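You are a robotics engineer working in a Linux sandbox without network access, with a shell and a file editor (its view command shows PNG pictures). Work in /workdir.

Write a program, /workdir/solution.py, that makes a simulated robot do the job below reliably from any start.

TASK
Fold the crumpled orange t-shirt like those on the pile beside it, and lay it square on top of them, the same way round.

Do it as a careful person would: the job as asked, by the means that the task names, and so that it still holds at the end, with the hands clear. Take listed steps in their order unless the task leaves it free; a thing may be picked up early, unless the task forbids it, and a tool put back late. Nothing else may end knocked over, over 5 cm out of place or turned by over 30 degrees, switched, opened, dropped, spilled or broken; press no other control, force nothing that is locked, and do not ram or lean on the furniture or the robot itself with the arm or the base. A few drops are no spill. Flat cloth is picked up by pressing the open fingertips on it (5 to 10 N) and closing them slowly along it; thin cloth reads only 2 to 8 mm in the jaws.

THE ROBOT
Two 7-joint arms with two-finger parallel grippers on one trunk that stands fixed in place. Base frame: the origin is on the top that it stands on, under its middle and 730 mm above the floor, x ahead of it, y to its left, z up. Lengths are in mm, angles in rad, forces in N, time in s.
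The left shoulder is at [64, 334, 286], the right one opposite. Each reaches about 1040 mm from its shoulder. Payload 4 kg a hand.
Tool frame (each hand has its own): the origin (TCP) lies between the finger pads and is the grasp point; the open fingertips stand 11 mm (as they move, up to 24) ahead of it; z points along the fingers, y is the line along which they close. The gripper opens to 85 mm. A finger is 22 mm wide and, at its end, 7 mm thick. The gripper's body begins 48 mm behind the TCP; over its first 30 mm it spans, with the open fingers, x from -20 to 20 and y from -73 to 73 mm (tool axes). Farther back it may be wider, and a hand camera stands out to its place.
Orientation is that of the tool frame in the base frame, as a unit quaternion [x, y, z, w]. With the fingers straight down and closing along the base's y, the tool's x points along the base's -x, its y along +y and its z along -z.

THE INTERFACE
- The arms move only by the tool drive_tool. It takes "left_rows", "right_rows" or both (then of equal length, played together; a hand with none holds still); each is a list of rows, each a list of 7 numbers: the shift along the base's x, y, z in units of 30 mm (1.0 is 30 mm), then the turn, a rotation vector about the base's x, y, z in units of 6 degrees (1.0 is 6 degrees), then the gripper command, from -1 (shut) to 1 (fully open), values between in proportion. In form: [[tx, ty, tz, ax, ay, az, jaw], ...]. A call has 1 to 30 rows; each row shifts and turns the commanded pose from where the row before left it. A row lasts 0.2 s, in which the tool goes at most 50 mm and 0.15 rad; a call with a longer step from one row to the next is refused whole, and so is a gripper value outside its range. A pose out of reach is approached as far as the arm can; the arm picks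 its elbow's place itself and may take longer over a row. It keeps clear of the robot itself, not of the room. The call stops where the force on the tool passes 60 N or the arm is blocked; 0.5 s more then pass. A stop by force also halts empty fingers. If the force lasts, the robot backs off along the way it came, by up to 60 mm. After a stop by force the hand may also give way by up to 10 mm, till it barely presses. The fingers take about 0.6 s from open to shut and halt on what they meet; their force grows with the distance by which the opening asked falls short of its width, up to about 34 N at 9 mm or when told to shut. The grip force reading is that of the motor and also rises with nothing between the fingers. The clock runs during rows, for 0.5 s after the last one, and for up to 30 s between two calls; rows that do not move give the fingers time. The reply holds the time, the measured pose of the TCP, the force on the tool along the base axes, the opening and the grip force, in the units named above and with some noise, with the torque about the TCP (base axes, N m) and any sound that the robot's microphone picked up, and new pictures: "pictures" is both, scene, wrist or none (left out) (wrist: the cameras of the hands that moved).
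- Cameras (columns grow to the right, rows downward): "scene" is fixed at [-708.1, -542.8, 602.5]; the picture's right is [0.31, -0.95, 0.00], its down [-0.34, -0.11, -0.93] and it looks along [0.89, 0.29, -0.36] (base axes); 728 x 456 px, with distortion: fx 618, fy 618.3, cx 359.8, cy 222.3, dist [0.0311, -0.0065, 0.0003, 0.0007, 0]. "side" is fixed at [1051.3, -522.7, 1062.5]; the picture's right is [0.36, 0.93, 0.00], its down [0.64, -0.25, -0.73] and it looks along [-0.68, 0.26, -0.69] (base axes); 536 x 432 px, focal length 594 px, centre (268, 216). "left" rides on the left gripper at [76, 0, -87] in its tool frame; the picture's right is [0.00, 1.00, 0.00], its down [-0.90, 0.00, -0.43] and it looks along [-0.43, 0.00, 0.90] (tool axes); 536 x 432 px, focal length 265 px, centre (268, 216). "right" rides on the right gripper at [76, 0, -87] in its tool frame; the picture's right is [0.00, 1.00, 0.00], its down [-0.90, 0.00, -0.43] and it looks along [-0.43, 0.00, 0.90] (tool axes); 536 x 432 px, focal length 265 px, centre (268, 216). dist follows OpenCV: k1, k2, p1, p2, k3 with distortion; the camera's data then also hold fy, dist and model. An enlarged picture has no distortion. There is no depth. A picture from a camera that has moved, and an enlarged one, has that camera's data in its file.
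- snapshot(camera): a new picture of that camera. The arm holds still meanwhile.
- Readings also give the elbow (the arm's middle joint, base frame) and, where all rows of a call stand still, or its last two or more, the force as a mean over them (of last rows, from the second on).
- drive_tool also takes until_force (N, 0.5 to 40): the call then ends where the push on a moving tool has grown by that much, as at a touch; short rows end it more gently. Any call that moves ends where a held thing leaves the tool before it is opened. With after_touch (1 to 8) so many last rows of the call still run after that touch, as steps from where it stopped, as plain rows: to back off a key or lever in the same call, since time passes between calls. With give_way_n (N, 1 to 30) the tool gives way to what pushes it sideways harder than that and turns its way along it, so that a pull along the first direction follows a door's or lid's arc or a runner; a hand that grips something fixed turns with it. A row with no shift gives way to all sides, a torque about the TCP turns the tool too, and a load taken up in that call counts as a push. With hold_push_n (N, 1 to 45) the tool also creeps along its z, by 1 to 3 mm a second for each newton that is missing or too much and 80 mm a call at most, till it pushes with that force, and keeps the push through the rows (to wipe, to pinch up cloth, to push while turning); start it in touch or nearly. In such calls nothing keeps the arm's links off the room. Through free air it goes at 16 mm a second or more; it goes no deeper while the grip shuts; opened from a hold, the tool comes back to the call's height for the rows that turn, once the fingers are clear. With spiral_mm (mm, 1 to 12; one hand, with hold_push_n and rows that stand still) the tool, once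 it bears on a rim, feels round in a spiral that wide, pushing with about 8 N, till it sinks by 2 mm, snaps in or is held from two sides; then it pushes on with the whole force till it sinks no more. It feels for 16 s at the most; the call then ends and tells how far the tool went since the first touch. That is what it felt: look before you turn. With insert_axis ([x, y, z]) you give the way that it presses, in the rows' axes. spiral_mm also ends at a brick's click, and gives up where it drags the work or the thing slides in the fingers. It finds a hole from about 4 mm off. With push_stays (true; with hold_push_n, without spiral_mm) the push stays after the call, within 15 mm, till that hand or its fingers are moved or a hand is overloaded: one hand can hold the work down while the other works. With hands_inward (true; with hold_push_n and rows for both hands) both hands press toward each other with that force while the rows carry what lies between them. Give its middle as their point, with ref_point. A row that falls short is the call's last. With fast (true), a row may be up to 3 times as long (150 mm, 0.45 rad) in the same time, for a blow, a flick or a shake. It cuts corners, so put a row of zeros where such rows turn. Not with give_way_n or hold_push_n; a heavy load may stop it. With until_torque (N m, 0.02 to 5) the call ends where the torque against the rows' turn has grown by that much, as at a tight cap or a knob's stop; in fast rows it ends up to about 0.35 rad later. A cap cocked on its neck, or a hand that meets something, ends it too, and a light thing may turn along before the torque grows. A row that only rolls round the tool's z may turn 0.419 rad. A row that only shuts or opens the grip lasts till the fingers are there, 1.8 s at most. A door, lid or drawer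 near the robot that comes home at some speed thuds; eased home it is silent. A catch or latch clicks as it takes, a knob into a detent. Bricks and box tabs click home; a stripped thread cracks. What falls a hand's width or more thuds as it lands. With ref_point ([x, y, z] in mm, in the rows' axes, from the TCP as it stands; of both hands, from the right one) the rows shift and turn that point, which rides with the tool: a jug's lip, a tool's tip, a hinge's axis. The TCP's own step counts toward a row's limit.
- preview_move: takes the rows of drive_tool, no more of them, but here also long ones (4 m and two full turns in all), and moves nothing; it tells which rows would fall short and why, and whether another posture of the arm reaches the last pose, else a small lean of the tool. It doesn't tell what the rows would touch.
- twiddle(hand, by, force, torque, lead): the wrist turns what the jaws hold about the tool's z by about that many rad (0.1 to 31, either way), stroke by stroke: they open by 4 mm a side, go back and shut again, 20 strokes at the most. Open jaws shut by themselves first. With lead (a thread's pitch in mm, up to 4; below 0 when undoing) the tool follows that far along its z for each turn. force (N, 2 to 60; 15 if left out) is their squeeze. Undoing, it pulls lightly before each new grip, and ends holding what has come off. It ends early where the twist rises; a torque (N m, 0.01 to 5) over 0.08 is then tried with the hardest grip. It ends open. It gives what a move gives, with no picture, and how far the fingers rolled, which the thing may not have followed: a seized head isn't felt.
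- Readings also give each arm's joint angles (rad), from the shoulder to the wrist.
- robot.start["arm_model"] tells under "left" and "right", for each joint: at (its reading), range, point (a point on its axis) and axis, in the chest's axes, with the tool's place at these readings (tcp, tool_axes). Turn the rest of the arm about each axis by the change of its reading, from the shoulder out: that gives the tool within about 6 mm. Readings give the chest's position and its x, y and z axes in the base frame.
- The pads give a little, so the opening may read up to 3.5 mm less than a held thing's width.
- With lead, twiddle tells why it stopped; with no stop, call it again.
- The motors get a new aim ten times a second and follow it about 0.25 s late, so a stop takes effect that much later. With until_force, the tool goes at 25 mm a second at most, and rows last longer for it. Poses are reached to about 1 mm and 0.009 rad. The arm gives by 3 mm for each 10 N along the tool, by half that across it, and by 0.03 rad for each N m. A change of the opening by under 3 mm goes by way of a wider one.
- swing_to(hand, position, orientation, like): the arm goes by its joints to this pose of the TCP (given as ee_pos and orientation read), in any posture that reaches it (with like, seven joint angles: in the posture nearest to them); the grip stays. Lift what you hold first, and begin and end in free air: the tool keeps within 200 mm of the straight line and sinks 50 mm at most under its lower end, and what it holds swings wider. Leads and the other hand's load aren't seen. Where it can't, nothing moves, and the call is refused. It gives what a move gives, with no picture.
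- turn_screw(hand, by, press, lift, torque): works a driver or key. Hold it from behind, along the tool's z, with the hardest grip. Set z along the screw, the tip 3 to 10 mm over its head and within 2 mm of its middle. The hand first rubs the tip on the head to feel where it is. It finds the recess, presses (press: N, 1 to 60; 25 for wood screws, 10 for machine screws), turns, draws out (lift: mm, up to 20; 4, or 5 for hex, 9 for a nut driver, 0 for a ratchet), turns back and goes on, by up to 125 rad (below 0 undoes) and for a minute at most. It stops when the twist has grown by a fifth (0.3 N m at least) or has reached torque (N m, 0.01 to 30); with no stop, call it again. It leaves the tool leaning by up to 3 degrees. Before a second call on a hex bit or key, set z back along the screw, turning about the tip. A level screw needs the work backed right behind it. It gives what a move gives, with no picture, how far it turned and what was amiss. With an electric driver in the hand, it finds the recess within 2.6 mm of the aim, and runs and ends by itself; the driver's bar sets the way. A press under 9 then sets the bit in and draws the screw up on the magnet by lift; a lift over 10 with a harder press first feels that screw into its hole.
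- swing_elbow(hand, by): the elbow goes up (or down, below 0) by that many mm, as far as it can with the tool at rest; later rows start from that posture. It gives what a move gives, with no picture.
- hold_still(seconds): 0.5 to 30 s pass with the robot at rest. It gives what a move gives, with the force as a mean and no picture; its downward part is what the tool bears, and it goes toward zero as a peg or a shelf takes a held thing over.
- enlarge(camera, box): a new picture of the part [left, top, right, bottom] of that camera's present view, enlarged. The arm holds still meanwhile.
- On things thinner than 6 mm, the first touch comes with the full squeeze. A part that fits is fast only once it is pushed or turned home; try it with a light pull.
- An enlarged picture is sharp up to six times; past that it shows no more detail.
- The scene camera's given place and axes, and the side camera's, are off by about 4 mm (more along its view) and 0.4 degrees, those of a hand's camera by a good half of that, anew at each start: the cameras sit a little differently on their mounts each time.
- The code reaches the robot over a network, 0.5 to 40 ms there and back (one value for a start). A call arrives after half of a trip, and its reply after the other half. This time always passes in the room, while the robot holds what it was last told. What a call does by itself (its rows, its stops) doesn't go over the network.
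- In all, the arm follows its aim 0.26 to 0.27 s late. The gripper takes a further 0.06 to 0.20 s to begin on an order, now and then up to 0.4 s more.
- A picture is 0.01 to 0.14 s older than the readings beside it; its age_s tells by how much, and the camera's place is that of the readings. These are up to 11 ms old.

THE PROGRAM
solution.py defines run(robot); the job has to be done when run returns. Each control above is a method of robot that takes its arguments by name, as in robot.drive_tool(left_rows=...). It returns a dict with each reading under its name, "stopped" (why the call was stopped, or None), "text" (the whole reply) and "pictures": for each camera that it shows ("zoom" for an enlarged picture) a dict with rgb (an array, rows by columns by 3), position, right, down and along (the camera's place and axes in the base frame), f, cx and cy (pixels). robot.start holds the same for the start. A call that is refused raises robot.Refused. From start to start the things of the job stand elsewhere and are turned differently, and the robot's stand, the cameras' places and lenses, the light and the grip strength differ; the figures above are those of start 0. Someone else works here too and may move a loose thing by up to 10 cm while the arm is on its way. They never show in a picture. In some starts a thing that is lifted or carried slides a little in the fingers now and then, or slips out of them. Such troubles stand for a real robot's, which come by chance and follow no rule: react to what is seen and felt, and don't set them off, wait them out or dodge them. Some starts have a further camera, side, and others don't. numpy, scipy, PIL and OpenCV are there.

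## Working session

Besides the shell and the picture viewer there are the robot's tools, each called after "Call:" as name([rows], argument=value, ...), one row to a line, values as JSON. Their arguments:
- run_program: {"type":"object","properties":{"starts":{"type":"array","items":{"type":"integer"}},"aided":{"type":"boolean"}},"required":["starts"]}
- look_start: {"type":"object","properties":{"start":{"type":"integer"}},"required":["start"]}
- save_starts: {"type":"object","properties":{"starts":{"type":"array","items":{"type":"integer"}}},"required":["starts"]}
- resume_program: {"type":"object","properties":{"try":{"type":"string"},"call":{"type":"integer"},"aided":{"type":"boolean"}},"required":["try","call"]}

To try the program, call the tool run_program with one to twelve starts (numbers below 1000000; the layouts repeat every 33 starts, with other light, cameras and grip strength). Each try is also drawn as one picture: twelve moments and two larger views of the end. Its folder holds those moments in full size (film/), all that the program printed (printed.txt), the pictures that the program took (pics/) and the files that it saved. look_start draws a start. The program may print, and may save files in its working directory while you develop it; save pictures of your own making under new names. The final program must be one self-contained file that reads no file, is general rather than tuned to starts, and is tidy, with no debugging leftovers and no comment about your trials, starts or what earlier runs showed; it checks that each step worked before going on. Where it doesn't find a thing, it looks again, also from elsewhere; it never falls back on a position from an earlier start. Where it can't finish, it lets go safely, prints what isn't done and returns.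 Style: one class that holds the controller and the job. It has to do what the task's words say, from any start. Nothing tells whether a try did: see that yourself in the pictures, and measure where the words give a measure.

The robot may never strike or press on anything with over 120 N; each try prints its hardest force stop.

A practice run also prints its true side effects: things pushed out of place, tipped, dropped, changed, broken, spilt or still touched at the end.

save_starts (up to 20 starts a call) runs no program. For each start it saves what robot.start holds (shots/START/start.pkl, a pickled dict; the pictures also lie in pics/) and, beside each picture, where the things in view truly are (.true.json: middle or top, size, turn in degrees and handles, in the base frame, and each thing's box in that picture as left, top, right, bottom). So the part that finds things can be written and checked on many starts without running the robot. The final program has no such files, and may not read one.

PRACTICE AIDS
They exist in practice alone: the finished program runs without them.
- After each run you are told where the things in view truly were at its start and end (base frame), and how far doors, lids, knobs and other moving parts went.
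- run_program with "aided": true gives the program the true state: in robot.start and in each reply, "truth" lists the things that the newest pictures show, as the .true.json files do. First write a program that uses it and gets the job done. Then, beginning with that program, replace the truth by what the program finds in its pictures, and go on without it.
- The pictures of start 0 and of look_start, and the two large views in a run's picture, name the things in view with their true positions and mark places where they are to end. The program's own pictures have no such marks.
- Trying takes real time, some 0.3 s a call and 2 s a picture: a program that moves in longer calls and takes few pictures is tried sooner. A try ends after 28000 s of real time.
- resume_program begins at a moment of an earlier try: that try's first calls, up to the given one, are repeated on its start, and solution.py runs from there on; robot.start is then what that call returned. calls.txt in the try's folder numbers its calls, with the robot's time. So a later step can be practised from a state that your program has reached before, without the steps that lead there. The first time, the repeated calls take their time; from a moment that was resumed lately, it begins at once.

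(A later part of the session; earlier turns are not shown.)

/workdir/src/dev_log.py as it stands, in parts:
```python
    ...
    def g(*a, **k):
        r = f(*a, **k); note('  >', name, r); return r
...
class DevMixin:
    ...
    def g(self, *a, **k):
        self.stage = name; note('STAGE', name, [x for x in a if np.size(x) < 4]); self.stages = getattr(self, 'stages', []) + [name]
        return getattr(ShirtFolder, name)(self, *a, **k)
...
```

Call:
run_program(starts=[2,6,11,0,17,24,27,19,3,1,23,4], aided=true)

```text
start 2: the program ran to its end; ended at 108 s after 38 calls; force stops 0; side effects: none; picture: runs/015_start2/film.png
truly, at the start (base frame, mm): orange junior crew t-shirt middle [247.0, -33.0, 26.0], its own corners (two of the hem, then the upper outer ends) [[217.0, 19.0, 6.0], [266.0, 0.0, 2.0], [215.0, -46.0, 1.0], [391.0, -14.0, 7.0]], the middle of its top edge [289.0, -68.0, 2.0], 20% lying open; folded orange t-shirt middle [303.0, 248.0, 52.0], turned 90.0 degrees; folded orange t-shirt middle [303.0, 246.0, 31.0], turned 91.0 degrees; folded orange t-shirt middle [300.0, 254.0, 10.0], turned 89.0 degrees
truly, at the end (base frame, mm): orange junior crew t-shirt middle [344.0, 258.0, 73.0], its own corners (two of the hem, then the upper outer ends) [[358.0, 319.0, 80.0], [415.0, 189.0, 62.0], [278.0, 219.0, 63.0], [286.0, 296.0, 71.0]], the middle of its top edge [190.0, 246.0, 64.0], 31% lying open; folded orange t-shirt middle [303.0, 248.0, 52.0], turned 90.0 degrees; folded orange t-shirt middle [303.0, 246.0, 31.0], turned 91.0 degrees; folded orange t-shirt middle [300.0, 254.0, 10.0], turned 89.0 degrees
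['pick_up', 'spread', 'halve', 'lay_on_pile']

start 6: the program ran to its end; ended at 108 s after 38 calls; force stops 0; side effects: none; picture: runs/015_start6/film.png
truly, at the start (base frame, mm): orange junior crew t-shirt middle [232.0, -45.0, 26.0], its own corners (two of the hem, then the upper outer ends) [[220.0, 13.0, 6.0], [261.0, -21.0, 2.0], [198.0, -49.0, 1.0], [376.0, -71.0, 7.0]], the middle of its top edge [262.0, -92.0, 2.0], 20% lying open; folded orange t-shirt middle [303.0, 248.0, 52.0], turned 90.0 degrees; folded orange t-shirt middle [303.0, 246.0, 31.0], turned 91.0 degrees; folded orange t-shirt middle [300.0, 254.0, 10.0], turned 89.0 degrees
truly, at the end (base frame, mm): orange junior crew t-shirt middle [344.0, 258.0, 73.0], its own corners (two of the hem, then the upper outer ends) [[413.0, 311.0, 76.0], [388.0, 199.0, 64.0], [282.0, 213.0, 63.0], [275.0, 283.0, 74.0]], the middle of its top edge [186.0, 248.0, 64.0], 31% lying open; folded orange t-shirt middle [303.0, 248.0, 52.0], turned 90.0 degrees; folded orange t-shirt middle [303.0, 246.0, 31.0], turned 91.0 degrees; folded orange t-shirt middle [300.0, 254.0, 10.0], turned 89.0 degrees
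['pick_up', 'spread', 'halve', 'lay_on_pile']

start 11: the program ran to its end; ended at 108 s after 48 calls; force stops 0; side effects: crew tee is still touched; picture: runs/015_start11/film.png
truly, at the start (base frame, mm): orange junior crew t-shirt middle [444.0, -104.0, 26.0], its own corners (two of the hem, then the upper outer ends) [[445.0, -45.0, 6.0], [477.0, -87.0, 2.0], [409.0, -100.0, 1.0], [578.0, -161.0, 7.0]], the middle of its top edge [463.0, -156.0, 2.0], 20% lying open; folded orange t-shirt middle [503.0, 247.0, 52.0], turned 90.0 degrees; folded orange t-shirt middle [503.0, 246.0, 31.0], turned 91.0 degrees; folded orange t-shirt middle [500.0, 254.0, 10.0], turned 89.0 degrees
truly, at the end (base frame, mm): orange junior crew t-shirt middle [362.0, -64.0, 277.0], its own corners (two of the hem, then the upper outer ends) [[336.0, -34.0, 414.0], [281.0, -82.0, 175.0], [340.0, -14.0, 87.0], [344.0, -53.0, 307.0]], the middle of its top edge [320.0, -31.0, 362.0], 10% lying open; folded orange t-shirt middle [503.0, 247.0, 52.0], turned 90.0 degrees; folded orange t-shirt middle [503.0, 246.0, 31.0], turned 91.0 degrees; folded orange t-shirt middle [500.0, 254.0, 10.0], turned 89.0 degrees
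Going on from a new look: an arm fell short of its aim
Going on from a new look: an arm fell short of its aim
Going on from a new look: an arm fell short of its aim
Going on from a new look: an arm fell short of its aim
Not done: the shirt does not lie folded and square on the pile.
['pick_up', 'spread', 'halve', 'lay_on_pile', 'spread', 'spread', 'spread']

start 0: the program ran to its end; ended at 195 s after 75 calls; force stops 0; side effects: crew tee is still touched; picture: runs/015_start0/film.png
truly, at the start (base frame, mm): orange junior crew t-shirt middle [151.0, -155.0, 26.0], its own corners (two of the hem, then the upper outer ends) [[165.0, -97.0, 6.0], [187.0, -146.0, 2.0], [118.0, -144.0, 1.0], [270.0, -240.0, 7.0]], the middle of its top edge [159.0, -210.0, 2.0], 20% lying open; folded orange t-shirt middle [425.0, -4.0, 52.0], turned 45.0 degrees; folded orange t-shirt middle [424.0, -5.0, 31.0], turned 46.0 degrees; folded orange t-shirt middle [427.0, 3.0, 10.0], turned 44.0 degrees
truly, at the end (base frame, mm): orange junior crew t-shirt middle [255.0, -268.0, 112.0], its own corners (two of the hem, then the upper outer ends) [[277.0, -290.0, 6.0], [494.0, -118.0, 128.0], [284.0, -320.0, 1.0], [95.0, -411.0, 315.0]], the middle of its top edge [138.0, -371.0, 44.0], 22% lying open; folded orange t-shirt middle [425.0, -4.0, 52.0], turned 45.0 degrees; folded orange t-shirt middle [424.0, -5.0, 31.0], turned 46.0 degrees; folded orange t-shirt middle [427.0, 3.0, 10.0], turned 44.0 degrees
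Going on from a new look: an arm fell short of its aim
Going on from a new look: an arm fell short of its aim
Going on from a new look: an arm fell short of its aim
Going on from a new look: an arm fell short of its aim
Going on from a new look: an arm fell short of its aim
Going on from a new look: an arm fell short of its aim
Not done: the shirt does not lie folded and square on the pile.
['pick_up', 'spread', 'spread', 'spread', 'spread', 'spread', 'spread']

start 17: the program ran to its end; ended at 132 s after 43 calls; force stops 0; side effects: none; picture: runs/015_start17/film.png
truly, at the start (base frame, mm): orange junior crew t-shirt middle [233.0, -340.0, 26.0], its own corners (two of the hem, then the upper outer ends) [[254.0, -284.0, 6.0], [270.0, -336.0, 2.0], [202.0, -324.0, 1.0], [340.0, -440.0, 7.0]], the middle of its top edge [233.0, -395.0, 2.0], 20% lying open; folded orange t-shirt middle [496.0, -75.0, 52.0], turned 45.0 degrees; folded orange t-shirt middle [495.0, -76.0, 31.0], turned 46.0 degrees; folded orange t-shirt middle [498.0, -68.0, 10.0], turned 44.0 degrees
truly, at the end (base frame, mm): orange junior crew t-shirt middle [499.0, -84.0, 75.0], its own corners (two of the hem, then the upper outer ends) [[380.0, -53.0, 64.0], [441.0, -41.0, 64.0], [441.0, -86.0, 63.0], [487.0, -23.0, 75.0]], the middle of its top edge [410.0, 4.0, 63.0], 28% lying open; folded orange t-shirt middle [496.0, -75.0, 52.0], turned 45.0 degrees; folded orange t-shirt middle [495.0, -76.0, 31.0], turned 46.0 degrees; folded orange t-shirt middle [498.0, -68.0, 10.0], turned 44.0 degrees
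['pick_up', 'spread', 'halve', 'lay_on_pile']

start 24: the program ran to its end; ended at 108 s after 49 calls; force stops 0; side effects: crew tee is still touched; picture: runs/015_start24/film.png
truly, at the start (base frame, mm): orange junior crew t-shirt middle [122.0, -127.0, 26.0], its own corners (two of the hem, then the upper outer ends) [[130.0, -68.0, 6.0], [157.0, -113.0, 2.0], [88.0, -119.0, 1.0], [249.0, -199.0, 7.0]], the middle of its top edge [135.0, -181.0, 2.0], 20% lying open; folded orange t-shirt middle [389.0, 31.0, 52.0], turned 45.0 degrees; folded orange t-shirt middle [389.0, 31.0, 31.0], turned 46.0 degrees; folded orange t-shirt middle [391.0, 38.0, 10.0], turned 44.0 degrees
truly, at the end (base frame, mm): orange junior crew t-shirt middle [160.0, 312.0, 152.0], its own corners (two of the hem, then the upper outer ends) [[62.0, 274.0, 50.0], [327.0, 332.0, -55.0], [190.0, 383.0, 1.0], [73.0, 329.0, 386.0]], the middle of its top edge [110.0, 306.0, 184.0], 16% lying open
Going on from a new look: an arm fell short of its aim
Going on from a new look: an arm fell short of its aim
Going on from a new look: an arm fell short of its aim
Going on from a new look: an arm fell short of its aim
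Going on from a new look: an arm fell short of its aim
Going on from a new look: an arm fell short of its aim
Not done: the shirt does not lie folded and square on the pile.
['pick_up', 'spread', 'spread', 'spread', 'spread', 'spread', 'spread']

start 27: the program ran to its end; ended at 154 s after 60 calls; force stops 0; side effects: crew tee is still touched; picture: runs/015_start27/film.png
truly, at the start (base frame, mm): orange junior crew t-shirt middle [218.0, -270.0, 26.0], its own corners (two of the hem, then the upper outer ends) [[234.0, -213.0, 6.0], [255.0, -262.0, 2.0], [186.0, -258.0, 1.0], [335.0, -358.0, 7.0]], the middle of its top edge [224.0, -325.0, 2.0], 20% lying open; folded orange t-shirt middle [460.0, -39.0, 52.0], turned 45.0 degrees; folded orange t-shirt middle [459.0, -40.0, 31.0], turned 46.0 degrees; folded orange t-shirt middle [462.0, -32.0, 10.0], turned 44.0 degrees
truly, at the end (base frame, mm): orange junior crew t-shirt middle [405.0, -287.0, 276.0], its own corners (two of the hem, then the upper outer ends) [[351.0, -291.0, 192.0], [440.0, -389.0, 25.0], [399.0, -270.0, 60.0], [393.0, -283.0, 582.0]], the middle of its top edge [385.0, -220.0, 309.0], 12% lying open
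Going on from a new look: an arm fell short of its aim
Going on from a new look: an arm fell short of its aim
Going on from a new look: stopped in row 13 (left hand): the arm was blocked (arm near the other arm); the commanded pose is now the measured one
Going on from a new look: an arm fell short of its aim
Going on from a new look: an arm fell short of its aim
Going on from a new look: an arm fell short of its aim
Not done: the shirt does not lie folded and square on the pile.
['pick_up', 'spread', 'spread', 'spread', 'spread', 'spread', 'spread']

start 19: the program ran to its end; ended at 119 s after 48 calls; force stops 0; side effects: none; picture: runs/015_start19/film.png
truly, at the start (base frame, mm): orange junior crew t-shirt middle [460.0, -464.0, 26.0], its own corners (two of the hem, then the upper outer ends) [[469.0, -405.0, 6.0], [496.0, -451.0, 2.0], [427.0, -455.0, 1.0], [586.0, -538.0, 7.0]], the middle of its top edge [472.0, -518.0, 2.0], 20% lying open; folded orange t-shirt middle [743.0, -251.0, 52.0], turned 45.0 degrees
truly, at the end (base frame, mm): orange junior crew t-shirt middle [471.0, -145.0, 9.0], its own corners (two of the hem, then the upper outer ends) [[301.0, -211.0, 5.0], [470.0, -36.0, 2.0], [565.0, -32.0, 6.0], [346.0, -339.0, 2.0]], the middle of its top edge [368.0, -98.0, 8.0], 46% lying open
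Going on from a new look: stopped in row 17 (left hand): the arm was blocked (hand on something outside); the commanded pose is now the measured one
Going on from a new look: stopped in row 16 (left hand): the arm was blocked (hand on something outside); the commanded pose is now the measured one
Going on from a new look: stopped in row 5 (left hand): the arm was blocked (hand on something outside); the commanded pose is now the measured one
['pick_up', 'spread', 'spread', 'spread', 'halve', 'lay_on_pile']

start 3: the program ran to its end; ended at 123 s after 41 calls; force stops 0; side effects: none; picture: runs/015_start3/film.png
truly, at the start (base frame, mm): orange junior crew t-shirt middle [554.0, -446.0, 26.0], its own corners (two of the hem, then the upper outer ends) [[585.0, -395.0, 6.0], [592.0, -448.0, 2.0], [527.0, -425.0, 1.0], [642.0, -562.0, 7.0]], the middle of its top edge [545.0, -501.0, 2.0], 20% lying open
truly, at the end (base frame, mm): orange junior crew t-shirt middle [833.0, -247.0, 76.0], its own corners (two of the hem, then the upper outer ends) [[714.0, -212.0, 69.0], [777.0, -183.0, 64.0], [810.0, -216.0, 63.0], [838.0, -193.0, 85.0]], the middle of its top edge [735.0, -183.0, 67.0], 28% lying open; folded orange t-shirt middle [814.0, -251.0, 52.0], turned 45.0 degrees; folded orange t-shirt middle [813.0, -252.0, 31.0], turned 46.0 degrees; folded orange t-shirt middle [816.0, -244.0, 10.0], turned 44.0 degrees
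['pick_up', 'spread', 'halve', 'lay_on_pile']

start 1: the program ran to its end; ended at 131 s after 41 calls; force stops 0; side effects: none; picture: runs/015_start1/film.png
truly, at the start (base frame, mm): orange junior crew t-shirt middle [492.0, 436.0, 26.0], its own corners (two of the hem, then the upper outer ends) [[436.0, 457.0, 6.0], [486.0, 473.0, 2.0], [476.0, 405.0, 1.0], [590.0, 545.0, 7.0]], the middle of its top edge [547.0, 437.0, 2.0], 20% lying open; folded orange t-shirt middle [322.0, 672.0, 52.0], turned 135.0 degrees; folded orange t-shirt middle [323.0, 672.0, 31.0], turned 136.0 degrees; folded orange t-shirt middle [315.0, 674.0, 10.0], turned 134.0 degrees
truly, at the end (base frame, mm): orange junior crew t-shirt middle [324.0, 682.0, 72.0], its own corners (two of the hem, then the upper outer ends) [[286.0, 594.0, 70.0], [165.0, 668.0, 35.0], [220.0, 683.0, 66.0], [377.0, 687.0, 63.0]], the middle of its top edge [265.0, 600.0, 76.0], 31% lying open; folded orange t-shirt middle [322.0, 672.0, 52.0], turned 135.0 degrees; folded orange t-shirt middle [323.0, 672.0, 31.0], turned 136.0 degrees; folded orange t-shirt middle [315.0, 674.0, 10.0], turned 134.0 degrees
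['pick_up', 'spread', 'halve', 'lay_on_pile']

start 23: the program ran to its end; ended at 120 s after 39 calls; force stops 0; side effects: none; picture: runs/015_start23/film.png
truly, at the start (base frame, mm): orange junior crew t-shirt middle [359.0, 305.0, 26.0], its own corners (two of the hem, then the upper outer ends) [[308.0, 336.0, 6.0], [361.0, 342.0, 2.0], [338.0, 277.0, 1.0], [476.0, 392.0, 7.0]], the middle of its top edge [413.0, 295.0, 2.0], 21% lying open; folded orange t-shirt middle [181.0, 531.0, 52.0], turned 135.0 degrees; folded orange t-shirt middle [181.0, 530.0, 31.0], turned 136.0 degrees; folded orange t-shirt middle [174.0, 533.0, 10.0], turned 134.0 degrees
truly, at the end (base frame, mm): orange junior crew t-shirt middle [195.0, 548.0, 80.0], its own corners (two of the hem, then the upper outer ends) [[159.0, 458.0, 64.0], [140.0, 514.0, 66.0], [200.0, 522.0, 63.0], [235.0, 548.0, 81.0]], the middle of its top edge [120.0, 469.0, 64.0], 25% lying open; folded orange t-shirt middle [181.0, 531.0, 52.0], turned 135.0 degrees; folded orange t-shirt middle [181.0, 530.0, 31.0], turned 136.0 degrees; folded orange t-shirt middle [174.0, 533.0, 10.0], turned 134.0 degrees; flight case left latch middle [498.0, -444.0, -15.0], turned to 0.0 degrees (shut 0.0, open 70.0)
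truly, parts that move: flight case left latch turns from 0 (shut) to 70 (open) degrees: 0 at the start, 0 to 0 on the way, 0 at the end
['pick_up', 'spread', 'halve', 'lay_on_pile']

start 4: the program ran to its end; ended at 111 s after 39 calls; force stops 0; side effects: none; picture: runs/015_start4/film.png
truly, at the start (base frame, mm): orange junior crew t-shirt middle [345.0, -110.0, 26.0], its own corners (two of the hem, then the upper outer ends) [[324.0, -54.0, 6.0], [370.0, -82.0, 2.0], [311.0, -118.0, 1.0], [491.0, -114.0, 7.0]], the middle of its top edge [382.0, -151.0, 2.0], 20% lying open; folded orange t-shirt middle [403.0, 247.0, 52.0], turned 90.0 degrees; folded orange t-shirt middle [403.0, 246.0, 31.0], turned 91.0 degrees; folded orange t-shirt middle [400.0, 254.0, 10.0], turned 89.0 degrees
truly, at the end (base frame, mm): orange junior crew t-shirt middle [421.0, 251.0, 77.0], its own corners (two of the hem, then the upper outer ends) [[327.0, 211.0, 64.0], [353.0, 240.0, 65.0], [387.0, 231.0, 63.0], [441.0, 226.0, 86.0]], the middle of its top edge [293.0, 242.0, 64.0], 29% lying open; folded orange t-shirt middle [403.0, 247.0, 52.0], turned 90.0 degrees; folded orange t-shirt middle [403.0, 246.0, 31.0], turned 91.0 degrees; folded orange t-shirt middle [400.0, 254.0, 10.0], turned 89.0 degrees
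['pick_up', 'spread', 'halve', 'lay_on_pile']
```

```bash
cd /workdir; for s in 2 6 17 3 1 23 4; do echo "== $s"; grep -E "END print|extents|pile band|pile fit|^pile" runs/015_start$s/log.txt | cut -c1-260; done; python3 dev/st.py 'runs/015_*' 'after lay_on_pile' 4 0.8
```

```text
== 2
pile [300.87 243.47   3.14] 62.5 {'name': 'folded orange t-shirt', 'centre': [303.0, 248.0, 52.0], 'size': [215.0, 244.0, 21.0], 'yaw': 90.0, 'tilt': 0, 'foot_top_z': [41.0, 62.0]}
  pile band 0.02 0.86 [0. 0.]
  extents [[-92.0, 56.0], [-143.0, 96.0], [-219.0, 99.0], [-273.0, 87.0], [-284.0, 72.0]] widths [[-143.0, 168.0], [-279.0, 229.0], [-200.0, 249.0], [-133.0, 165.0]] abcdn [[117.0, -56.0], [156.0, -309.0], [245.0, 15.0], [-273.0, -32.0], [-28.0, 94.0]]
  pile band 0.0 0.0 [0. 0.]
  extents [[-134.0, 59.0], [-145.0, 79.0], [-146.0, 78.0], [-132.0, 81.0], [-123.0, 52.0]] widths [[-187.0, 178.0], [-191.0, 174.0], [-170.0, 160.0], [-134.0, 135.0]] abcdn [[-149.0, 12.0], [134.0, 15.0], [127.0, -66.0], [-164.0, -62.0], [-8.0, 77.0]]
  pile fit [ 8.66 -3.59 -0.12]
  pile band 0.048 0.95 [0. 0.]
  extents [[0.0, 0.0], [-137.0, 93.0], [-169.0, 99.0], [-155.0, 95.0], [0.0, 0.0]] widths [[-109.0, 103.0], [-100.0, 102.0], [-101.0, 104.0], [-109.0, 106.0]] abcdn [[71.0, -68.0], [-58.0, -127.0], [-30.0, 10.0], [47.0, 3.0], [-5.0, 99.0]]
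  END print [ 6. 12.] -0.01 out 47.0 abcdn [[76.0, -57.0], [-54.0, -114.0], [-25.0, 23.0], [52.0, 15.0], [2.0, 111.0]]
== 6
pile [303.87 245.36  -3.14] 60.3 {'name': 'folded orange t-shirt', 'centre': [303.0, 248.0, 52.0], 'size': [215.0, 244.0, 21.0], 'yaw': 90.0, 'tilt': 0, 'foot_top_z': [41.0, 62.0]}
  pile band 0.011 0.92 [0. 0.]
  extents [[-79.0, 71.0], [-136.0, 106.0], [-228.0, 106.0], [-265.0, 97.0], [-275.0, 77.0]] widths [[-124.0, 170.0], [-264.0, 231.0], [-217.0, 252.0], [-152.0, 171.0]] abcdn [[116.0, -65.0], [146.0, -291.0], [247.0, 20.0], [-272.0, -16.0], [-27.0, 104.0]]
  pile band 0.0 0.0 [0. 0.]
  extents [[-141.0, 68.0], [-149.0, 87.0], [-151.0, 84.0], [-149.0, 79.0], [-143.0, 51.0]] widths [[-187.0, 195.0], [-210.0, 181.0], [-188.0, 166.0], [-151.0, 132.0]] abcdn [[-157.0, 44.0], [137.0, 4.0], [136.0, -64.0], [-158.0, -53.0], [0.0, 84.0]]
  pile fit [ 5.96 -2.15  6.18]
  pile band 0.027 0.97 [0. 0.]
  extents [[0.0, 0.0], [-149.0, 99.0], [-172.0, 105.0], [-166.0, 101.0], [0.0, 0.0]] widths [[-107.0, 95.0], [-106.0, 97.0], [-107.0, 101.0], [-112.0, 100.0]] abcdn [[59.0, -121.0], [-54.0, -98.0], [-41.0, 9.0], [28.0, 17.0], [-8.0, 105.0]]
  END print [ 9. 13.] -0.02 out 50.0 abcdn [[66.0, -109.0], [-46.0, -84.0], [-32.0, 22.0], [38.0, 29.0], [3.0, 118.0]]
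== 17
pile [493.75 -78.41   2.36] 54.9 {'name': 'folded orange t-shirt', 'centre': [496.0, -75.0, 52.0], 'size': [215.0, 244.0, 21.0], 'yaw': 45.0, 'tilt': 0, 'foot_top_z': [41.0, 62.0]}
  pile band 0.034 0.74 [0. 0.]
  extents [[-106.0, 38.0], [-141.0, 84.0], [-195.0, 90.0], [-238.0, 82.0], [-57.0, 67.0]] widths [[-182.0, 117.0], [-238.0, 160.0], [-175.0, 241.0], [-107.0, 154.0]] abcdn [[121.0, -58.0], [191.0, -283.0], [244.0, 10.0], [-257.0, -57.0], [-29.0, 86.0]]
  pile band 0.012 0.32 [0. 0.]
  extents [[-131.0, 79.0], [-141.0, 94.0], [-140.0, 90.0], [-150.0, 77.0], [-153.0, 53.0]] widths [[-170.0, 195.0], [-220.0, 186.0], [-191.0, 169.0], [-152.0, 128.0]] abcdn [[-151.0, 75.0], [132.0, 19.0], [168.0, -64.0], [-212.0, -22.0], [-2.0, 89.0]]
  pile fit [ 2.14 -2.21 -0.09]
  pile band 0.044 0.95 [0. 0.]
  extents [[0.0, 0.0], [-136.0, 106.0], [-148.0, 107.0], [-133.0, 100.0], [0.0, 0.0]] widths [[-116.0, 88.0], [-114.0, 90.0], [-119.0, 90.0], [-124.0, 92.0]] abcdn [[-79.0, 86.0], [-26.0, 52.0], [-57.0, 20.0], [19.0, 34.0], [-18.0, 106.0]]
  END print [14. 11.] -0.03 out 28.0 abcdn [[-62.0, 99.0], [-11.0, 64.0], [-43.0, 32.0], [34.0, 44.0], [-1.0, 117.0]]
== 3
pile [ 816.76 -247.96    2.35] 57.7 {'name': 'folded orange t-shirt', 'centre': [814.0, -251.0, 52.0], 'size': [215.0, 244.0, 21.0], 'yaw': 45.0, 'tilt': 0, 'foot_top_z': [41.0, 62.0]}
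  pile band 0.0 0.0 [0. 0.]
  extents [[-93.0, 68.0], [-144.0, 102.0], [-234.0, 104.0], [-317.0, 93.0], [-326.0, 72.0]] widths [[-143.0, 165.0], [-273.0, 234.0], [-223.0, 247.0], [-148.0, 163.0]] abcdn [[111.0, -63.0], [160.0, -329.0], [250.0, 9.0], [-276.0, -18.0], [-21.0, 104.0]]
  pile band 0.0 0.0 [0. 0.]
  extents [[-126.0, 111.0], [-131.0, 114.0], [-133.0, 112.0], [-135.0, 106.0], [-136.0, 92.0]] widths [[-180.0, 182.0], [-187.0, 193.0], [-168.0, 186.0], [-159.0, 183.0]] abcdn [[-149.0, 106.0], [175.0, 84.0], [180.0, -50.0], [-153.0, -47.0], [-7.0, 92.0]]
  pile fit [  8.78 -29.19   0.13]
  pile band 0.013 0.19 [0. 0.]
  extents [[0.0, 0.0], [-122.0, 109.0], [-136.0, 105.0], [-152.0, 100.0], [0.0, 0.0]] widths [[-99.0, 119.0], [-100.0, 122.0], [-101.0, 124.0], [-104.0, 123.0]] abcdn [[-43.0, 98.0], [20.0, 69.0], [17.0, 23.0], [53.0, 17.0], [-7.0, 101.0]]
  END print [2. 3.] 0.08 out 21.0 abcdn [[-48.0, 98.0], [17.0, 74.0], [18.0, 28.0], [54.0, 24.0], [-13.0, 104.0]]
== 1
pile [325.02 670.63  -2.36] 55.7 {'name': 'folded orange t-shirt', 'centre': [322.0, 672.0, 52.0], 'size': [215.0, 244.0, 21.0], 'yaw': 135.0, 'tilt': 0, 'foot_top_z': [41.0, 62.0]}
  pile band 0.0 0.0 [0. 0.]
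  pile band 0.0 0.21 [0. 0.]
  extents [[-129.0, 93.0], [-128.0, 100.0], [-122.0, 105.0], [-113.0, 107.0], [-104.0, 72.0]] widths [[-187.0, 168.0], [-189.0, 185.0], [-194.0, 179.0], [-197.0, 158.0]] abcdn [[-191.0, 72.0], [107.0, 58.0], [170.0, -42.0], [-181.0, -57.0], [2.0, 83.0]]
  pile fit [ 2.63  1.34 -0.06]
  pile band 0.048 0.68 [0. 0.]
  extents [[0.0, 0.0], [-116.0, 110.0], [-116.0, 118.0], [-113.0, 109.0], [-11.0, 71.0]] widths [[-112.0, 104.0], [-108.0, 137.0], [-108.0, 161.0], [-107.0, 161.0]] abcdn [[-11.0, 87.0], [130.0, 102.0], [96.0, 57.0], [-27.0, -42.0], [9.0, 95.0]]
  END print [-4. -3.] 0.13 out 49.0 abcdn [[-27.0, 82.0], [111.0, 115.0], [83.0, 66.0], [-25.0, -48.0], [-8.0, 92.0]]
== 23
pile [186.34 532.83  -2.36] 53.1 {'name': 'folded orange t-shirt', 'centre': [181.0, 531.0, 52.0], 'size': [215.0, 244.0, 21.0], 'yaw': 135.0, 'tilt': 0, 'foot_top_z': [41.0, 62.0]}
  pile band 0.0 0.0 [0. 0.]
  extents [[-114.0, 43.0], [-150.0, 67.0], [-211.0, 98.0], [-275.0, 88.0], [-291.0, 74.0]] widths [[-270.0, 166.0], [-225.0, 205.0], [-176.0, 224.0], [-127.0, 185.0]] abcdn [[99.0, -73.0], [213.0, -278.0], [220.0, 45.0], [-272.0, -105.0], [-64.0, 69.0]]
  pile band 0.011 0.37 [0. 0.]
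  extents [[-114.0, 70.0], [-120.0, 95.0], [-124.0, 109.0], [-127.0, 101.0], [-122.0, 47.0]] widths [[-189.0, 178.0], [-194.0, 171.0], [-180.0, 157.0], [-151.0, 129.0]] abcdn [[-138.0, 52.0], [114.0, 33.0], [134.0, -68.0], [-161.0, -57.0], [0.0, 83.0]]
  pile fit [-2.66  5.82  0.09]
  pile band 0.049 0.91 [0. 0.]
  extents [[0.0, 0.0], [-122.0, 113.0], [-154.0, 113.0], [-107.0, 105.0], [0.0, 0.0]] widths [[-106.0, 88.0], [-107.0, 91.0], [-109.0, 97.0], [-115.0, 104.0]] abcdn [[-45.0, 77.0], [9.0, 51.0], [-28.0, 2.0], [-34.0, -41.0], [-10.0, 97.0]]
  END print [10. -5.] -0.0 out 40.0 abcdn [[-34.0, 72.0], [19.0, 46.0], [-17.0, -2.0], [-23.0, -45.0], [1.0, 92.0]]
== 4
pile [405.9  246.95   3.14] 57.2 {'name': 'folded orange t-shirt', 'centre': [403.0, 247.0, 52.0], 'size': [215.0, 244.0, 21.0], 'yaw': 90.0, 'tilt': 0, 'foot_top_z': [41.0, 62.0]}
  pile band 0.017 0.74 [0. 0.]
  extents [[-91.0, 77.0], [-146.0, 106.0], [-233.0, 109.0], [-297.0, 101.0], [-262.0, 82.0]] widths [[-141.0, 174.0], [-247.0, 250.0], [-235.0, 251.0], [-171.0, 181.0]] abcdn [[119.0, -74.0], [157.0, -293.0], [259.0, 9.0], [-262.0, 1.0], [-6.0, 111.0]]
  pile band 0.006 0.44 [0. 0.]
  extents [[-143.0, 76.0], [-143.0, 91.0], [-145.0, 93.0], [-144.0, 88.0], [-144.0, 78.0]] widths [[-178.0, 194.0], [-214.0, 192.0], [-187.0, 174.0], [-160.0, 152.0]] abcdn [[-157.0, 55.0], [128.0, 52.0], [135.0, -54.0], [-169.0, -48.0], [-8.0, 93.0]]
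  pile fit [ 1.39  7.49 -6.2 ]
  pile band 0.045 0.96 [0. 0.]
  extents [[0.0, 0.0], [-133.0, 97.0], [-156.0, 104.0], [-131.0, 101.0], [0.0, 0.0]] widths [[-108.0, 107.0], [-101.0, 112.0], [-99.0, 114.0], [-105.0, 113.0]] abcdn [[-36.0, 72.0], [-8.0, 45.0], [-18.0, 11.0], [-25.0, -43.0], [-4.0, 105.0]]
  END print [2. 8.] 0.04 out 36.0 abcdn [[-36.0, 79.0], [-7.0, 53.0], [-16.0, 19.0], [-21.0, -35.0], [-5.0, 113.0]]
```

```bash
cd /workdir && cat dev/st.py dev/raw.py; grep -vE "TRUTH|  > " runs/015_start11/log.txt | sed -n '/STAGE lay_on_pile/,$p' | cut -c1-230 | head -40
```

```text
# st.py RUNGLOB tags cols scale [x0 x1 y0 y1]: top views of the wrist pictures taken before each SHOT tag
import sys,glob,re; sys.path.insert(0,'dev')
import numpy as np,cv2
from sh import top,sheet
def stages(run):
    groups={}
    for f in sorted(glob.glob(run+'/pics/*.png')):
        if '/000_' not in f and ('left' in f or 'right' in f): groups.setdefault(f.split('/')[-1][:3],[]).append(f)
    wr=list(groups.values()); k=-1; res={}; new=False; truth=None
    for l in open(run+'/log.txt'):
        if 'TRUTH {' in l: truth=eval(l[l.index('{'):])
        if l.startswith('#') and ("'camera': 'left'" in l or "'camera': 'right'" in l or 'pictures' in l): k+=1; new=True
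        if l.startswith('SHOT') and new and k<len(wr):
            tag=l[5:].rsplit(' ',1)[0]
            while tag in res: tag+="'"
            res[tag]=(wr[k],truth); new=False
    return res
def natural(g): return sorted(glob.glob(g),key=lambda r:(r[:8],int(re.findall(r'\d+',r)[1])))
if __name__=='__main__':
    tiles=[]
    runs=[r for g in sys.argv[1].split(',') for r in natural(g)]
    x0,x1,y0,y1=map(float,sys.argv[5:9]) if len(sys.argv)>5 else (620,40,200,-440)
    sc=float(sys.argv[4])
    for run in runs:
        S=stages(run)
        for tag in sys.argv[2].split(','):
            if tag not in S: continue
            f,tr=S[tag]
            a=top(f,x0=x0,x1=x1,y0=y0,y1=y1,sc=sc,z=70 if tag.startswith(('end','laid')) else 6)
            if tr:
                for n,p in zip('abcdn',tr['own_corners']+[tr['neck']]):
                    q=(int((y0-p[1])/sc),int((x0-p[0])/sc)); cv2.circle(a,q,2,(0,255,255),-1); cv2.putText(a,n,(q[0]+3,q[1]-3),0,.45,(0,255,255),1)
            cv2.putText(a,run[9:]+' '+tag,(4,16),0,.55,(0,255,0),1); tiles.append(a)
    sheet(tiles,int(sys.argv[3]))
# raw.py RUNGLOB tags cols scale: the wrist pictures themselves
import sys; sys.path.insert(0,'dev')
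from st import *
tiles=[]
for run in [r for g in sys.argv[1].split(',') for r in natural(g)]:
    S=stages(run)
    for tag in sys.argv[2].split(','):
        for f in S.get(tag,[[]])[0]:
            a=cv2.resize(cv2.imread(f)[:int(sys.argv[5]) if len(sys.argv)>5 else 432,:,::-1],None,fx=float(sys.argv[4]),fy=float(sys.argv[4]),interpolation=cv2.INTER_AREA).copy(); cv2.putText(a,run[9:]+' '+tag,(4,16),0,.5,(0,255,0),1); tiles.append(a)
sheet(tiles,int(sys.argv[3]))
STAGE lay_on_pile [array([389.85, -84.4 ,  -3.05]), 0.0]
    option ['right', 'left'] [[324.5, -196.6, 3.2], [524.7, -178.9, 0.1]] -> [[405.4, 146.5, 3.1], [601.6, 146.2, -0.0]] 142 94 28.0 [43, 70]
    option ['right', 'left'] [[324.5, -196.6, 0.1], [524.7, -178.9, 0.1]] -> [[405.4, 146.5, -0.0], [601.6, 146.2, -0.0]] 152 95 28.0 [43, 70]
    option ['left', 'right'] [[324.5, -196.6, 0.1], [524.9, -178.9, 0.1]] -> [[405.4, 146.5, -0.0], [601.6, 146.2, -0.0]] 1051 160 26.0 [6, 40]
#29 [737 t=86.4 cpu 0.8] drive_tool n=12 {'pictures': 'wrist', 'fast': True}
     l [ 524. -173.   93.] [ 0.09  0.01 -0.  ] err [-0.2  5.5  2.2] 0.3 F[-0.1, 0.8, -0.5] w85.2 g0.1 q[ 0.86  1.1   0.1   0.7  -0.09  1.33 -0.88] E3
     r [ 324. -199.   91.] [ 3.23  0.01 -0.  ] err [-0.1 -2.7 -0. ] 0.4 F[0.0, -1.2, -0.5] w85.4 g0.1 q[ 2.7  -0.69  1.93  2.33  0.98  0.81  1.76] E209
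SHOT hover lay_on_pile 29
#30 [776 t=89.6 cpu 0.0] drive_tool n=13 {}
     l [ 526. -180.   28.] [0.09 0.02 0.  ] err [ 1.2 -0.9  8.3] 0.3 F[0.4, 0.6, 8.3] w6.8 g10.4 q[ 0.87  1.18  0.11  0.73 -0.09  1.22 -0.89] E7
     r [ 326. -196.   28.] [3.24 0.01 0.  ] err [1.7 0.5 7.5] 0.6 F[-0.2, -1.9, 20.0] w7.3 g10.7 q[ 2.88 -0.81  2.18  2.37  1.29  0.67  1.52] E201
#31 [799 t=91.0 cpu 0.0] drive_tool n=4 {}
     l [ 524. -176.   76.] [0.09 0.02 0.01] err [-0.8  2.5 -0.5] 0.5 F[0.4, 0.1, -0.7] w6.4 g8.9 q[ 0.87  1.13  0.11  0.7  -0.08  1.3  -0.89] E6
     r [ 327. -196.   78.] [ 3.23  0.   -0.  ] err [2.2 0.3 2.2] 0.3 F[-0.3, -0.3, -0.7] w6.7 g8.1 q[ 2.75 -0.71  1.99  2.33  1.02  0.78  1.72] E207
  drape ['right', 'left'] least margin 28.0 at (np.int64(43), np.int64(70)) lean 0.72
#32 [837 t=93.7 cpu 0.0] drive_tool n=14 {'pictures': 'wrist', 'fast': True}
     l [546. -29. 459.] [ 0.07  0.28 -0.2 ] err [ -56.1 -220.4  -12.9] 8.8 F[-0.1, 0.3, -0.1] w6.4 g8.3 q[ 0.68  0.49  0.11  0.78 -0.06  1.53 -0.68] E2
     r [349. -49. 457.] [3.21 0.01 0.01] err [ -56.8 -240.3  -14.7] 23.9 F[-0.3, -0.2, 0.0] w6.1 g8.1 q[ 3.07 -0.46  1.7   1.15  0.48  1.87  2.02] E136
     ! right hand out of reach, approached as far as the arm can: row 9 (row 9: joint 1 at its end (1 is at the shoulder); short by 8.0 mm and 0.0 rad)
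TROUBLE an arm fell short of its aim
SHOT trouble 32
#33 snapshot {'camera': 'scene'}
#34 snapshot {'camera': 'side'}
#35 [850 t=94.8 cpu 0.0] hold_still n=0 {}
     l [546. -29. 459.] [ 0.07  0.28 -0.2 ] err [ -56.1 -220.4  -13. ] 8.8 F[0.4, -0.1, 0.2] w6.4 g9.0 q[ 0.68  0.49  0.11  0.78 -0.06  1.53 -0.68] E2
     r [349. -49. 457.] [3.21 0.02 0.01] err [ -56.8 -240.4  -14.6] 23.3 F[0.2, 0.3, -0.5] w6.1 g8.5 q[ 3.06 -0.45  1.7   1.16  0.48  1.86  2.02] E138
STAGE spread ['right']
#36 [893 t=99.0 cpu 0.0] drive_tool n=12 {'fast': True}
     l [505. 444. 396.] [0.25 0.09 0.02] err [-0.5  0.6 -3.7] 0.3 F[0.3, -0.6, 0.8] w40.5 g0.0 q[-0.05  0.28  0.29  1.26 -0.09  1.52  0.08] E19
     r [349. -49. 457.] [3.21 0.02 0.01] err [  34.7  -77.8 -157.9] 119.5 F[0.4, -0.4, -1.6] w6.1 g7.8 q[ 3.06 -0.45  1.7   1.16  0.48  1.86  2.02] E134
#37 [926 t=101.7 cpu 0.0] drive_tool n=11 {'fast': True}
     l [504. 445. 396.] [0.25 0.1  0.02] err [-2.   1.2 -3.5] 0.2 F[-1.1, 0.1, -0.6] w40.5 g0.1 q[-0.05  0.27  0.29  1.26 -0.09  1.52  0.08] E17
     r [347. -47. 460.] [2.46 0.01 0.02] err [  33.3  -75.7 -154.9] 78.1 F[-0.5, 0.6, -0.5] w6.1 g7.6 q[ 3.06 -0.51  1.59  1.15  0.55  1.9   1.2 ] E157
     ! right hand out of reach, approached as far as the arm can: row 5 (row 5: joint 1 at its end (1 is at the shoulder); short by 14.0 mm and 0.209 rad)
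TROUBLE an arm fell short of its aim
SHOT trouble 37
#38 snapshot {'camera': 'scene'}
#39 snapshot {'camera': 'side'}
#40 [941 t=102.8 cpu 0.0] hold_still n=0 {}
     l [504. 445. 396.] [0.25 0.1  0.02] err [-1.9  1.1 -3.6] 0.2 F[0.2, 0.0, -0.4] w40.5 g0.0 q[-0.05  0.28  0.29  1.26 -0.09  1.52  0.08] E16
```

```bash
cd /workdir && cat > dev/q.py <<'E'
# q.py RUN [first last]: one line for each call: poses and joints
import sys,re
run=sys.argv[1]; lo,hi=(int(sys.argv[2]),int(sys.argv[3])) if len(sys.argv)>2 else (0,999)
n=0
for l in open(f'runs/{run}/log.txt'):
    l=l.rstrip()
    m=re.match(r'#(\d+) \[\d+ t=([\d.]+) cpu [\d.]+\] (\w+) n=(\d+)',l)
    if m: n=int(m[1]); head=f'#{n} t{m[2]} {m[3][:5]} {m[4]}'; continue
    if not lo<=n<=hi: continue
    if l.startswith(('     l [','     r [')):
        l=re.sub(r' +',' ',l).replace('[ ','[').replace(' ]',']')
        e=re.search(r'err \[(.*?)\]',l); big=max(abs(float(x)) for x in e[1].split())>10
        l=re.sub(r' F\[.*?\]','',l); l=re.sub(r' g[\d.]+','',l)
        if not big: l=re.sub(r' err \[.*?\] [\d.]+','',l)
        print(f'{head:20s}{l}'); head=''
    elif l.startswith(('STAGE','TROUBLE','     !','  drape','REFUSED')): print('   ',l[:200])
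E
python3 dev/q.py 015_start11 1 29 | grep -v "^ *#.* l \[" ; python3 dev/q.py 015_start0 1 32
```

```text
                     r [479. -257. 280.] [3.14 0. 0.] w85.3 q[-0.57 0.58 -1.22 1.56 0.55 1.4 2.44] E170
                     r [294. -218. 500.] [0.45 0.45 0.22] err [-185. 39.3 219.8] 155.1 w85.3 q[0.42 -0.45 -0.01 1.68 -0.01 1.42 0.02] E3
                     r [294. -216. 500.] [0.45 0.45 0.22] w85.3 q[0.42 -0.45 -0.01 1.68 -0.01 1.42 0.02] E3
                     r [330. -460. 498.] [-0.45 0.54 -0.26] w85.3 q[0.06 -0.46 0.2 1.73 0.26 1.29 -0.29] E100
                     r [505. -444. 402.] [-0.25 0.1 -0.02] w85.3 q[0.06 0.28 0.45 1.25 -0.14 1.54 0.12] E31
                     r [505. -444. 402.] [-0.25 0.1 -0.02] w85.3 q[0.05 0.28 0.45 1.25 -0.14 1.54 0.12] E31
                     r [370. -143. 381.] [0.55 0.38 0.23] w85.3 q[0.5 -0.2 -0.04 1.89 -0.01 1.01 0.01] E3
    STAGE pick_up [0.0]
                     r [573. -141. 90.] [-0.29 -0. -0.] w85.3 q[0.44 0.78 0.15 1.44 -0.13 0.94 -0.55] E18
                     r [573. -140. 26.] [-0.29 0.01 0.01] w3.6 q[0.42 0.87 0.13 1.48 -0.15 0.79 -0.52] E17
                     r [571. -143. 75.] [-0.3 -0. 0.] w3.6 q[0.43 0.79 0.14 1.46 -0.14 0.9 -0.54] E17
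    STAGE spread ['right']
                     r [314. 31. 613.] [1.15 0.25 0.36] w3.2 q[0.77 0.16 -0.26 0.76 0.07 1.79 0.16] E18
                     r [445. -316. 311.] [1.15 0. -0.] w3.2 q[0.07 0.19 0.05 1.63 -0.01 1.32 1.13] E3
                     r [445. -317. 311.] [1.15 0. -0.] w3.2 q[0.07 0.19 0.05 1.63 -0.01 1.32 1.13] E3
                     r [445. -316. 311.] [1.15 0. -0.] w3.2 q[0.07 0.19 0.05 1.63 -0.01 1.32 1.13] E4
                     r [445. -316. 311.] [1.15 0. -0.] w3.2 q[0.07 0.19 0.05 1.63 -0.01 1.32 1.13] E4
      drape ['left', 'right'] least margin 29.0 at (np.int64(31), np.int64(70)) lean 0.03
                     r [261. -406. 400.] [-1.2 0. -0.01] w3.2 q[-0.31 -0.25 0.03 1.77 0.02 1.61 -0.86] E9
                     r [544. -294. 158.] [-1.2 0. -0.02] w24.6 q[0.01 0.57 -0.12 1.6 0.1 0.98 -1.37] E25
                     r [234. -245. 379.] [0.45 0.32 0.15] w85.3 q[0.27 -0.57 -0.06 2.05 -0.08 1.31 0.13] E42
    STAGE halve [array([ 355.76, -192.43,   -2.03]), np.True_, 0.0]
                     r [451. -305. 92.] [1.11 -0. -0.] w85.3 q[0.15 0.51 0.13 2. -0.1 0.65 1.14] E11
                     r [456. -305. 26.] [1.12 0. 0.] w5.6 q[0.11 0.66 0.08 2.03 -0.12 0.45 1.17] E8
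                     r [454. -306. 76.] [1.11 -0.01 0.] w5.1 q[0.14 0.55 0.12 2. -0.12 0.61 1.17] E15
      drape ['left', 'right'] least margin 41.0 at (np.int64(52), np.int64(61)) lean 0.01
                     r [290. -229. 458.] [0.06 0. 0.01] w3.2 q[0.38 -0.14 -0.02 1.5 -0.01 1.78 -0.34] E5
                     r [547. -214. 191.] [0.06 0. 0.] w3.2 q[0.26 0.55 0.05 1.49 -0.03 1.1 -0.14] E2
                     r [354. -226. 36.] [0.07 0. 0.] w3.2 q[0.35 0.55 0.01 2.3 -0.02 0.3 -0.24] E7
                     r [355. -228. 95.] [0.06 0. 0.] w24.2 q[0.35 0.38 0.02 2.24 -0.02 0.52 -0.25] E5
                     r [260. -183. 381.] [0.63 0.36 0.26] w85.4 q[0.49 -0.49 -0.06 2.05 -0.07 1.15 0.11] E22
    STAGE lay_on_pile [array([389.85, -84.4 ,  -3.05]), 0.0]
                     r [324. -199. 91.] [3.23 0.01 -0.] w85.4 q[2.7 -0.69 1.93 2.33 0.98 0.81 1.76] E209
#1 t7.6 swing 0      l [294. 217. 500.] [-0.45 0.45 -0.22] err [-164.4 255.1 133.] 155.0 w85.0 q[0.42 -0.45 -0. 1.68 -0.02 1.42 0.02] E4
                     r [431. -527. 271.] [-3.14 0. 0.] w85.3 q[0.01 0.34 0.69 1.64 -0.22 1.25 -2.42] E63
#2 t15.3 swing 0     l [294. 217. 500.] [-0.45 0.45 -0.22] w85.0 q[0.42 -0.45 -0. 1.68 -0.02 1.42 0.02] E4
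                     r [294. -217. 500.] [0.45 0.45 0.22] err [-136.9 310.6 229.4] 154.8 w85.3 q[0.44 -0.45 0. 1.68 -0. 1.42 0.01] E4
#3 t16.1 drive 1     l [294. 217. 500.] [-0.45 0.45 -0.22] w85.0 q[0.42 -0.45 -0. 1.68 -0.02 1.42 0.02] E4
                     r [294. -217. 500.] [0.44 0.45 0.21] w85.3 q[0.44 -0.45 -0. 1.68 -0. 1.42 0.] E2
#4 t18.0 drive 5     l [330. 461. 500.] [0.45 0.54 0.26] w85.0 q[0.05 -0.46 0.2 1.72 0.27 1.3 -0.3] E95
                     r [329. -462. 496.] [-0.46 0.54 -0.26] w85.3 q[0.04 -0.46 0.2 1.74 0.26 1.28 -0.3] E94
#5 t20.1 drive 6     l [507. 444. 400.] [0.25 0.1 0.03] w85.0 q[0.04 0.29 0.43 1.24 -0.13 1.53 0.11] E30
                     r [410. -112. 331.] [0.56 0.38 0.23] w85.3 q[0.46 -0.05 -0.08 1.93 -0.01 0.82 0.01] E5
#6 t22.7 drive 6     l [309. 113. 330.] [-0.71 0.34 -0.29] w85.0 q[0.55 -0.26 -0.12 2.09 -0.06 0.86 0.07] E15
                     r [506. -447. 403.] [-0.25 0.1 -0.03] w85.3 q[0.02 0.28 0.39 1.24 -0.11 1.54 0.1] E25
#7 t26.1 drive 4     l [151. -67. 380.] [-1.35 0.1 -0.44] w85.0 q[0.82 -0.09 -0.47 1.79 -0.07 0.98 0.09] E13
                     r [506. -447. 403.] [-0.25 0.1 -0.03] w85.3 q[0.02 0.28 0.39 1.24 -0.12 1.54 0.1] E25
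    STAGE pick_up [0.0]
#8 t33.7 drive 13    l [506. 443. 399.] [0.25 0.1 0.03] w85.0 q[-0.01 0.28 0.34 1.25 -0.1 1.52 0.09] E19
                     r [270. -226. 92.] [2.59 -0.22 0.14] w85.3 q[-0.3 0.47 -0.66 2.33 0.13 0.61 2.14] E99
#9 t37.7 drive 13    l [505. 445. 398.] [0.25 0.1 0.03] w85.0 q[-0.01 0.28 0.35 1.25 -0.1 1.52 0.09] E20
                     r [269. -227. 26.] [2.6 -0.22 0.13] w3.2 q[-0.14 0.66 -0.48 2.38 0.28 0.36 2.04] E99
#10 t39.0 drive 4    l [505. 444. 398.] [0.25 0.1 0.03] w85.0 q[-0.01 0.28 0.35 1.25 -0.1 1.52 0.09] E20
                     r [269. -227. 78.] [2.6 -0.22 0.13] w3.2 q[-0.27 0.51 -0.64 2.34 0.19 0.56 2.1] E103
    STAGE spread ['right']
#11 t42.0 drive 10   l [505. 444. 398.] [0.25 0.1 0.03] w85.0 q[-0.01 0.28 0.35 1.26 -0.1 1.52 0.09] E20
                     r [298. -235. 615.] [3.26 0.41 0.16] w3.2 q[0.23 -0.27 -0.06 1.14 -0.05 1.84 2.94] E12
#12 t46.5 drive 19   l [505. 444. 398.] [0.25 0.1 0.03] err [274.1 632.2 118.4] 87.9 w85.0 q[-0.01 0.28 0.35 1.25 -0.1 1.52 0.09] E20
                     r [122. -471. 319.] [2.41 -0.17 -0.24] err [47.1 58.3 8.6] 59.9 w3.2 q[0.13 -0.5 0.33 2.18 0.42 1.57 2.53] E128
#13 t51.4 drive 18   l [233. -189. 280.] [-1.25 0.14 -0.42] w85.0 q[1.08 0.32 -0.22 1.68 0.12 0.71 -0.1] E30
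                     r [74. -530. 310.] [1.4 -0. -0.] w3.2 q[-0.16 -0.52 0.78 2.08 0.36 1.45 2.22] E215
#14 t54.0 drive 9    l [334. -242. 91.] [0.66 -0. 0.] w85.0 q[1.24 0.97 0.3 1.02 -0.26 1.19 -1.63] E37
                     r [74. -530. 310.] [1.4 -0. -0.] w3.2 q[-0.16 -0.52 0.78 2.08 0.36 1.45 2.22] E215
#15 t57.2 drive 13   l [336. -244. 26.] [0.66 0. -0.] w2.0 q[1.24 1.06 0.28 1.06 -0.28 1.06 -1.62] E36
                     r [74. -530. 310.] [1.4 -0. -0.] w3.2 q[-0.16 -0.52 0.78 2.08 0.36 1.45 2.22] E215
#16 t59.3 drive 4    l [333. -242. 77.] [0.66 -0. 0.01] w2.0 q[1.25 0.99 0.29 1.03 -0.26 1.16 -1.64] E37
                     r [74. -530. 310.] [1.4 -0. -0.] w3.2 q[-0.16 -0.52 0.78 2.08 0.36 1.45 2.22] E215
      drape ['left', 'right'] least margin -13.0 at (np.int64(30), np.int64(55)) lean 0.89
#17 t62.6 drive 11   l [527. -35. 204.] [0.36 0.02 -0.05] err [-38.8 -351.6 -195.5] 27.9 w2.0 q[0.76 0.72 0.22 1.14 -0.18 1.25 -0.9] E23
                     r [149. -228. 344.] [0.81 -0.06 0.14] err [60.8 -595.2 -56.] 65.8 w3.2 q[-0.26 -0.53 -0.3 2.07 -0.29 1.63 0.8] E149
#18 t68.8 drive 11   l [567. 317. 401.] [-0.11 0.15 -0.06] w2.0 q[-0.6 0.9 -1.85 1.1 1.09 1.92 -0.61] E258
                     r [85. 364. 397.] [-0.11 -0.04 0.88] w3.2 q[-0.96 -0.69 -1.77 1.44 -1.38 0.96 -0.72] E202
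#19 t71.2 drive 11   l [562. 275. 360.] [-0.1 0.16 -0.04] err [28.6 264.1 261.5] 9.3 w2.0 q[-0.49 1.05 -2.02 1.25 1.26 1.99 -0.84] E318
                     r [81. 334. 367.] [-0.11 -0.04 0.74] err [25.4 272.7 269.1] 23.9 w3.2 q[-0.96 -0.68 -1.78 1.44 -1.23 1.03 -0.81] E198
         ! right hand out of reach, approached as far as the arm can: row 2 (row 2: the arm would meet the other arm; short by 15.0 mm and 0.052 rad)
    TROUBLE an arm fell short of its aim
#22 t72.4 hold_ 0    l [562. 275. 360.] [-0.1 0.16 -0.04] err [28.6 264. 261.6] 9.2 w2.0 q[-0.49 1.05 -2.02 1.26 1.26 1.99 -0.84] E318
                     r [81. 334. 367.] [-0.11 -0.04 0.74] err [25.7 272.6 269.] 23.9 w3.2 q[-0.96 -0.68 -1.78 1.44 -1.23 1.03 -0.81] E198
    STAGE spread ['right']
#23 t74.2 drive 13   l [560. 275. 372.] [-0.1 0.16 -0.04] err [54.7 -168.5 -28.5] 20.7 w39.9 q[-0.48 1.05 -2.06 1.23 1.29 2.03 -0.84] E318
                     r [82. 334. 367.] [-0.11 -0.04 0.74] err [-217.5 569.1 -248.] 158.8 w3.2 q[-0.96 -0.68 -1.78 1.44 -1.23 1.03 -0.81] E198
         ! left hand out of reach, approached as far as the arm can: row 4 (row 4: the arm would meet the other arm; short by 18.0 mm and 0.0 rad)
#24 t77.4 drive 12   l [560. 275. 372.] [-0.1 0.16 -0.04] err [54.7 -168.4 -28.4] 20.7 w39.9 q[-0.48 1.05 -2.06 1.23 1.29 2.03 -0.84] E317
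                     r [294. -190. 617.] [2.3 0.35 0.08] err [-4.5 44.5 2.1] 55.3 w3.2 q[-1.34 0.2 -2.43 1. 0.44 2.01 1.47] E67
    TROUBLE an arm fell short of its aim
#27 t78.6 hold_ 0    l [560. 275. 372.] [-0.1 0.16 -0.04] err [54.6 -168.4 -28.4] 20.7 w39.9 q[-0.48 1.05 -2.06 1.23 1.29 2.03 -0.84] E317
                     r [295. -190. 617.] [2.3 0.35 0.08] err [-4.4 44.5 2.] 55.4 w3.2 q[-1.34 0.21 -2.43 1. 0.44 2.01 1.47] E67
    STAGE spread ['right']
#28 t80.4 drive 6    l [560. 275. 372.] [-0.1 0.16 -0.04] w39.9 q[-0.48 1.05 -2.06 1.23 1.29 2.03 -0.84] E317
                     r [297. -236. 615.] [3.27 0.4 0.16] w3.2 q[-1.21 0.41 -2.58 1.12 0.65 2.03 2.28] E192
#29 t85.3 drive 18   l [560. 276. 372.] [-0.1 0.16 -0.04] err [329. 463.3 91.7] 67.2 w39.9 q[-0.48 1.05 -2.06 1.23 1.28 2.03 -0.84] E317
                     r [127. -462. 321.] [2.54 -0.21 -0.27] err [51.9 67.1 10.6] 67.9 w3.2 q[-1.87 0.75 -2.48 2.16 0.49 1.95 1.82] E342
#30 t90.1 drive 17   l [232. -192. 282.] [-1.25 0.14 -0.42] w85.3 q[0.48 1.03 -1.8 1.65 1.38 1.47 -0.97] E338
                     r [72. -529. 311.] [1.41 0.01 0.01] w3.2 q[-2.59 0.92 -2.36 2.04 0.61 1.8 1.55] E421
#31 t96.1 swing 0    l [231. -188. 280.] [-1.26 0.14 -0.42] w85.3 q[1.23 0.3 -0.03 1.68 0.02 0.71 -0.01] E9
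                     r [72. -529. 311.] [1.41 0.01 0.01] w3.2 q[-2.59 0.92 -2.36 2.04 0.61 1.8 1.55] E421
#32 t98.7 drive 10   l [307. -219. 88.] [0.85 0. -0.] w85.3 q[1.36 0.92 0.45 1.2 -0.4 1.11 -1.74] E69
                     r [72. -529. 311.] [1.41 0.01 0.01] w3.2 q[-2.59 0.92 -2.36 2.04 0.61 1.8 1.55] E421
```

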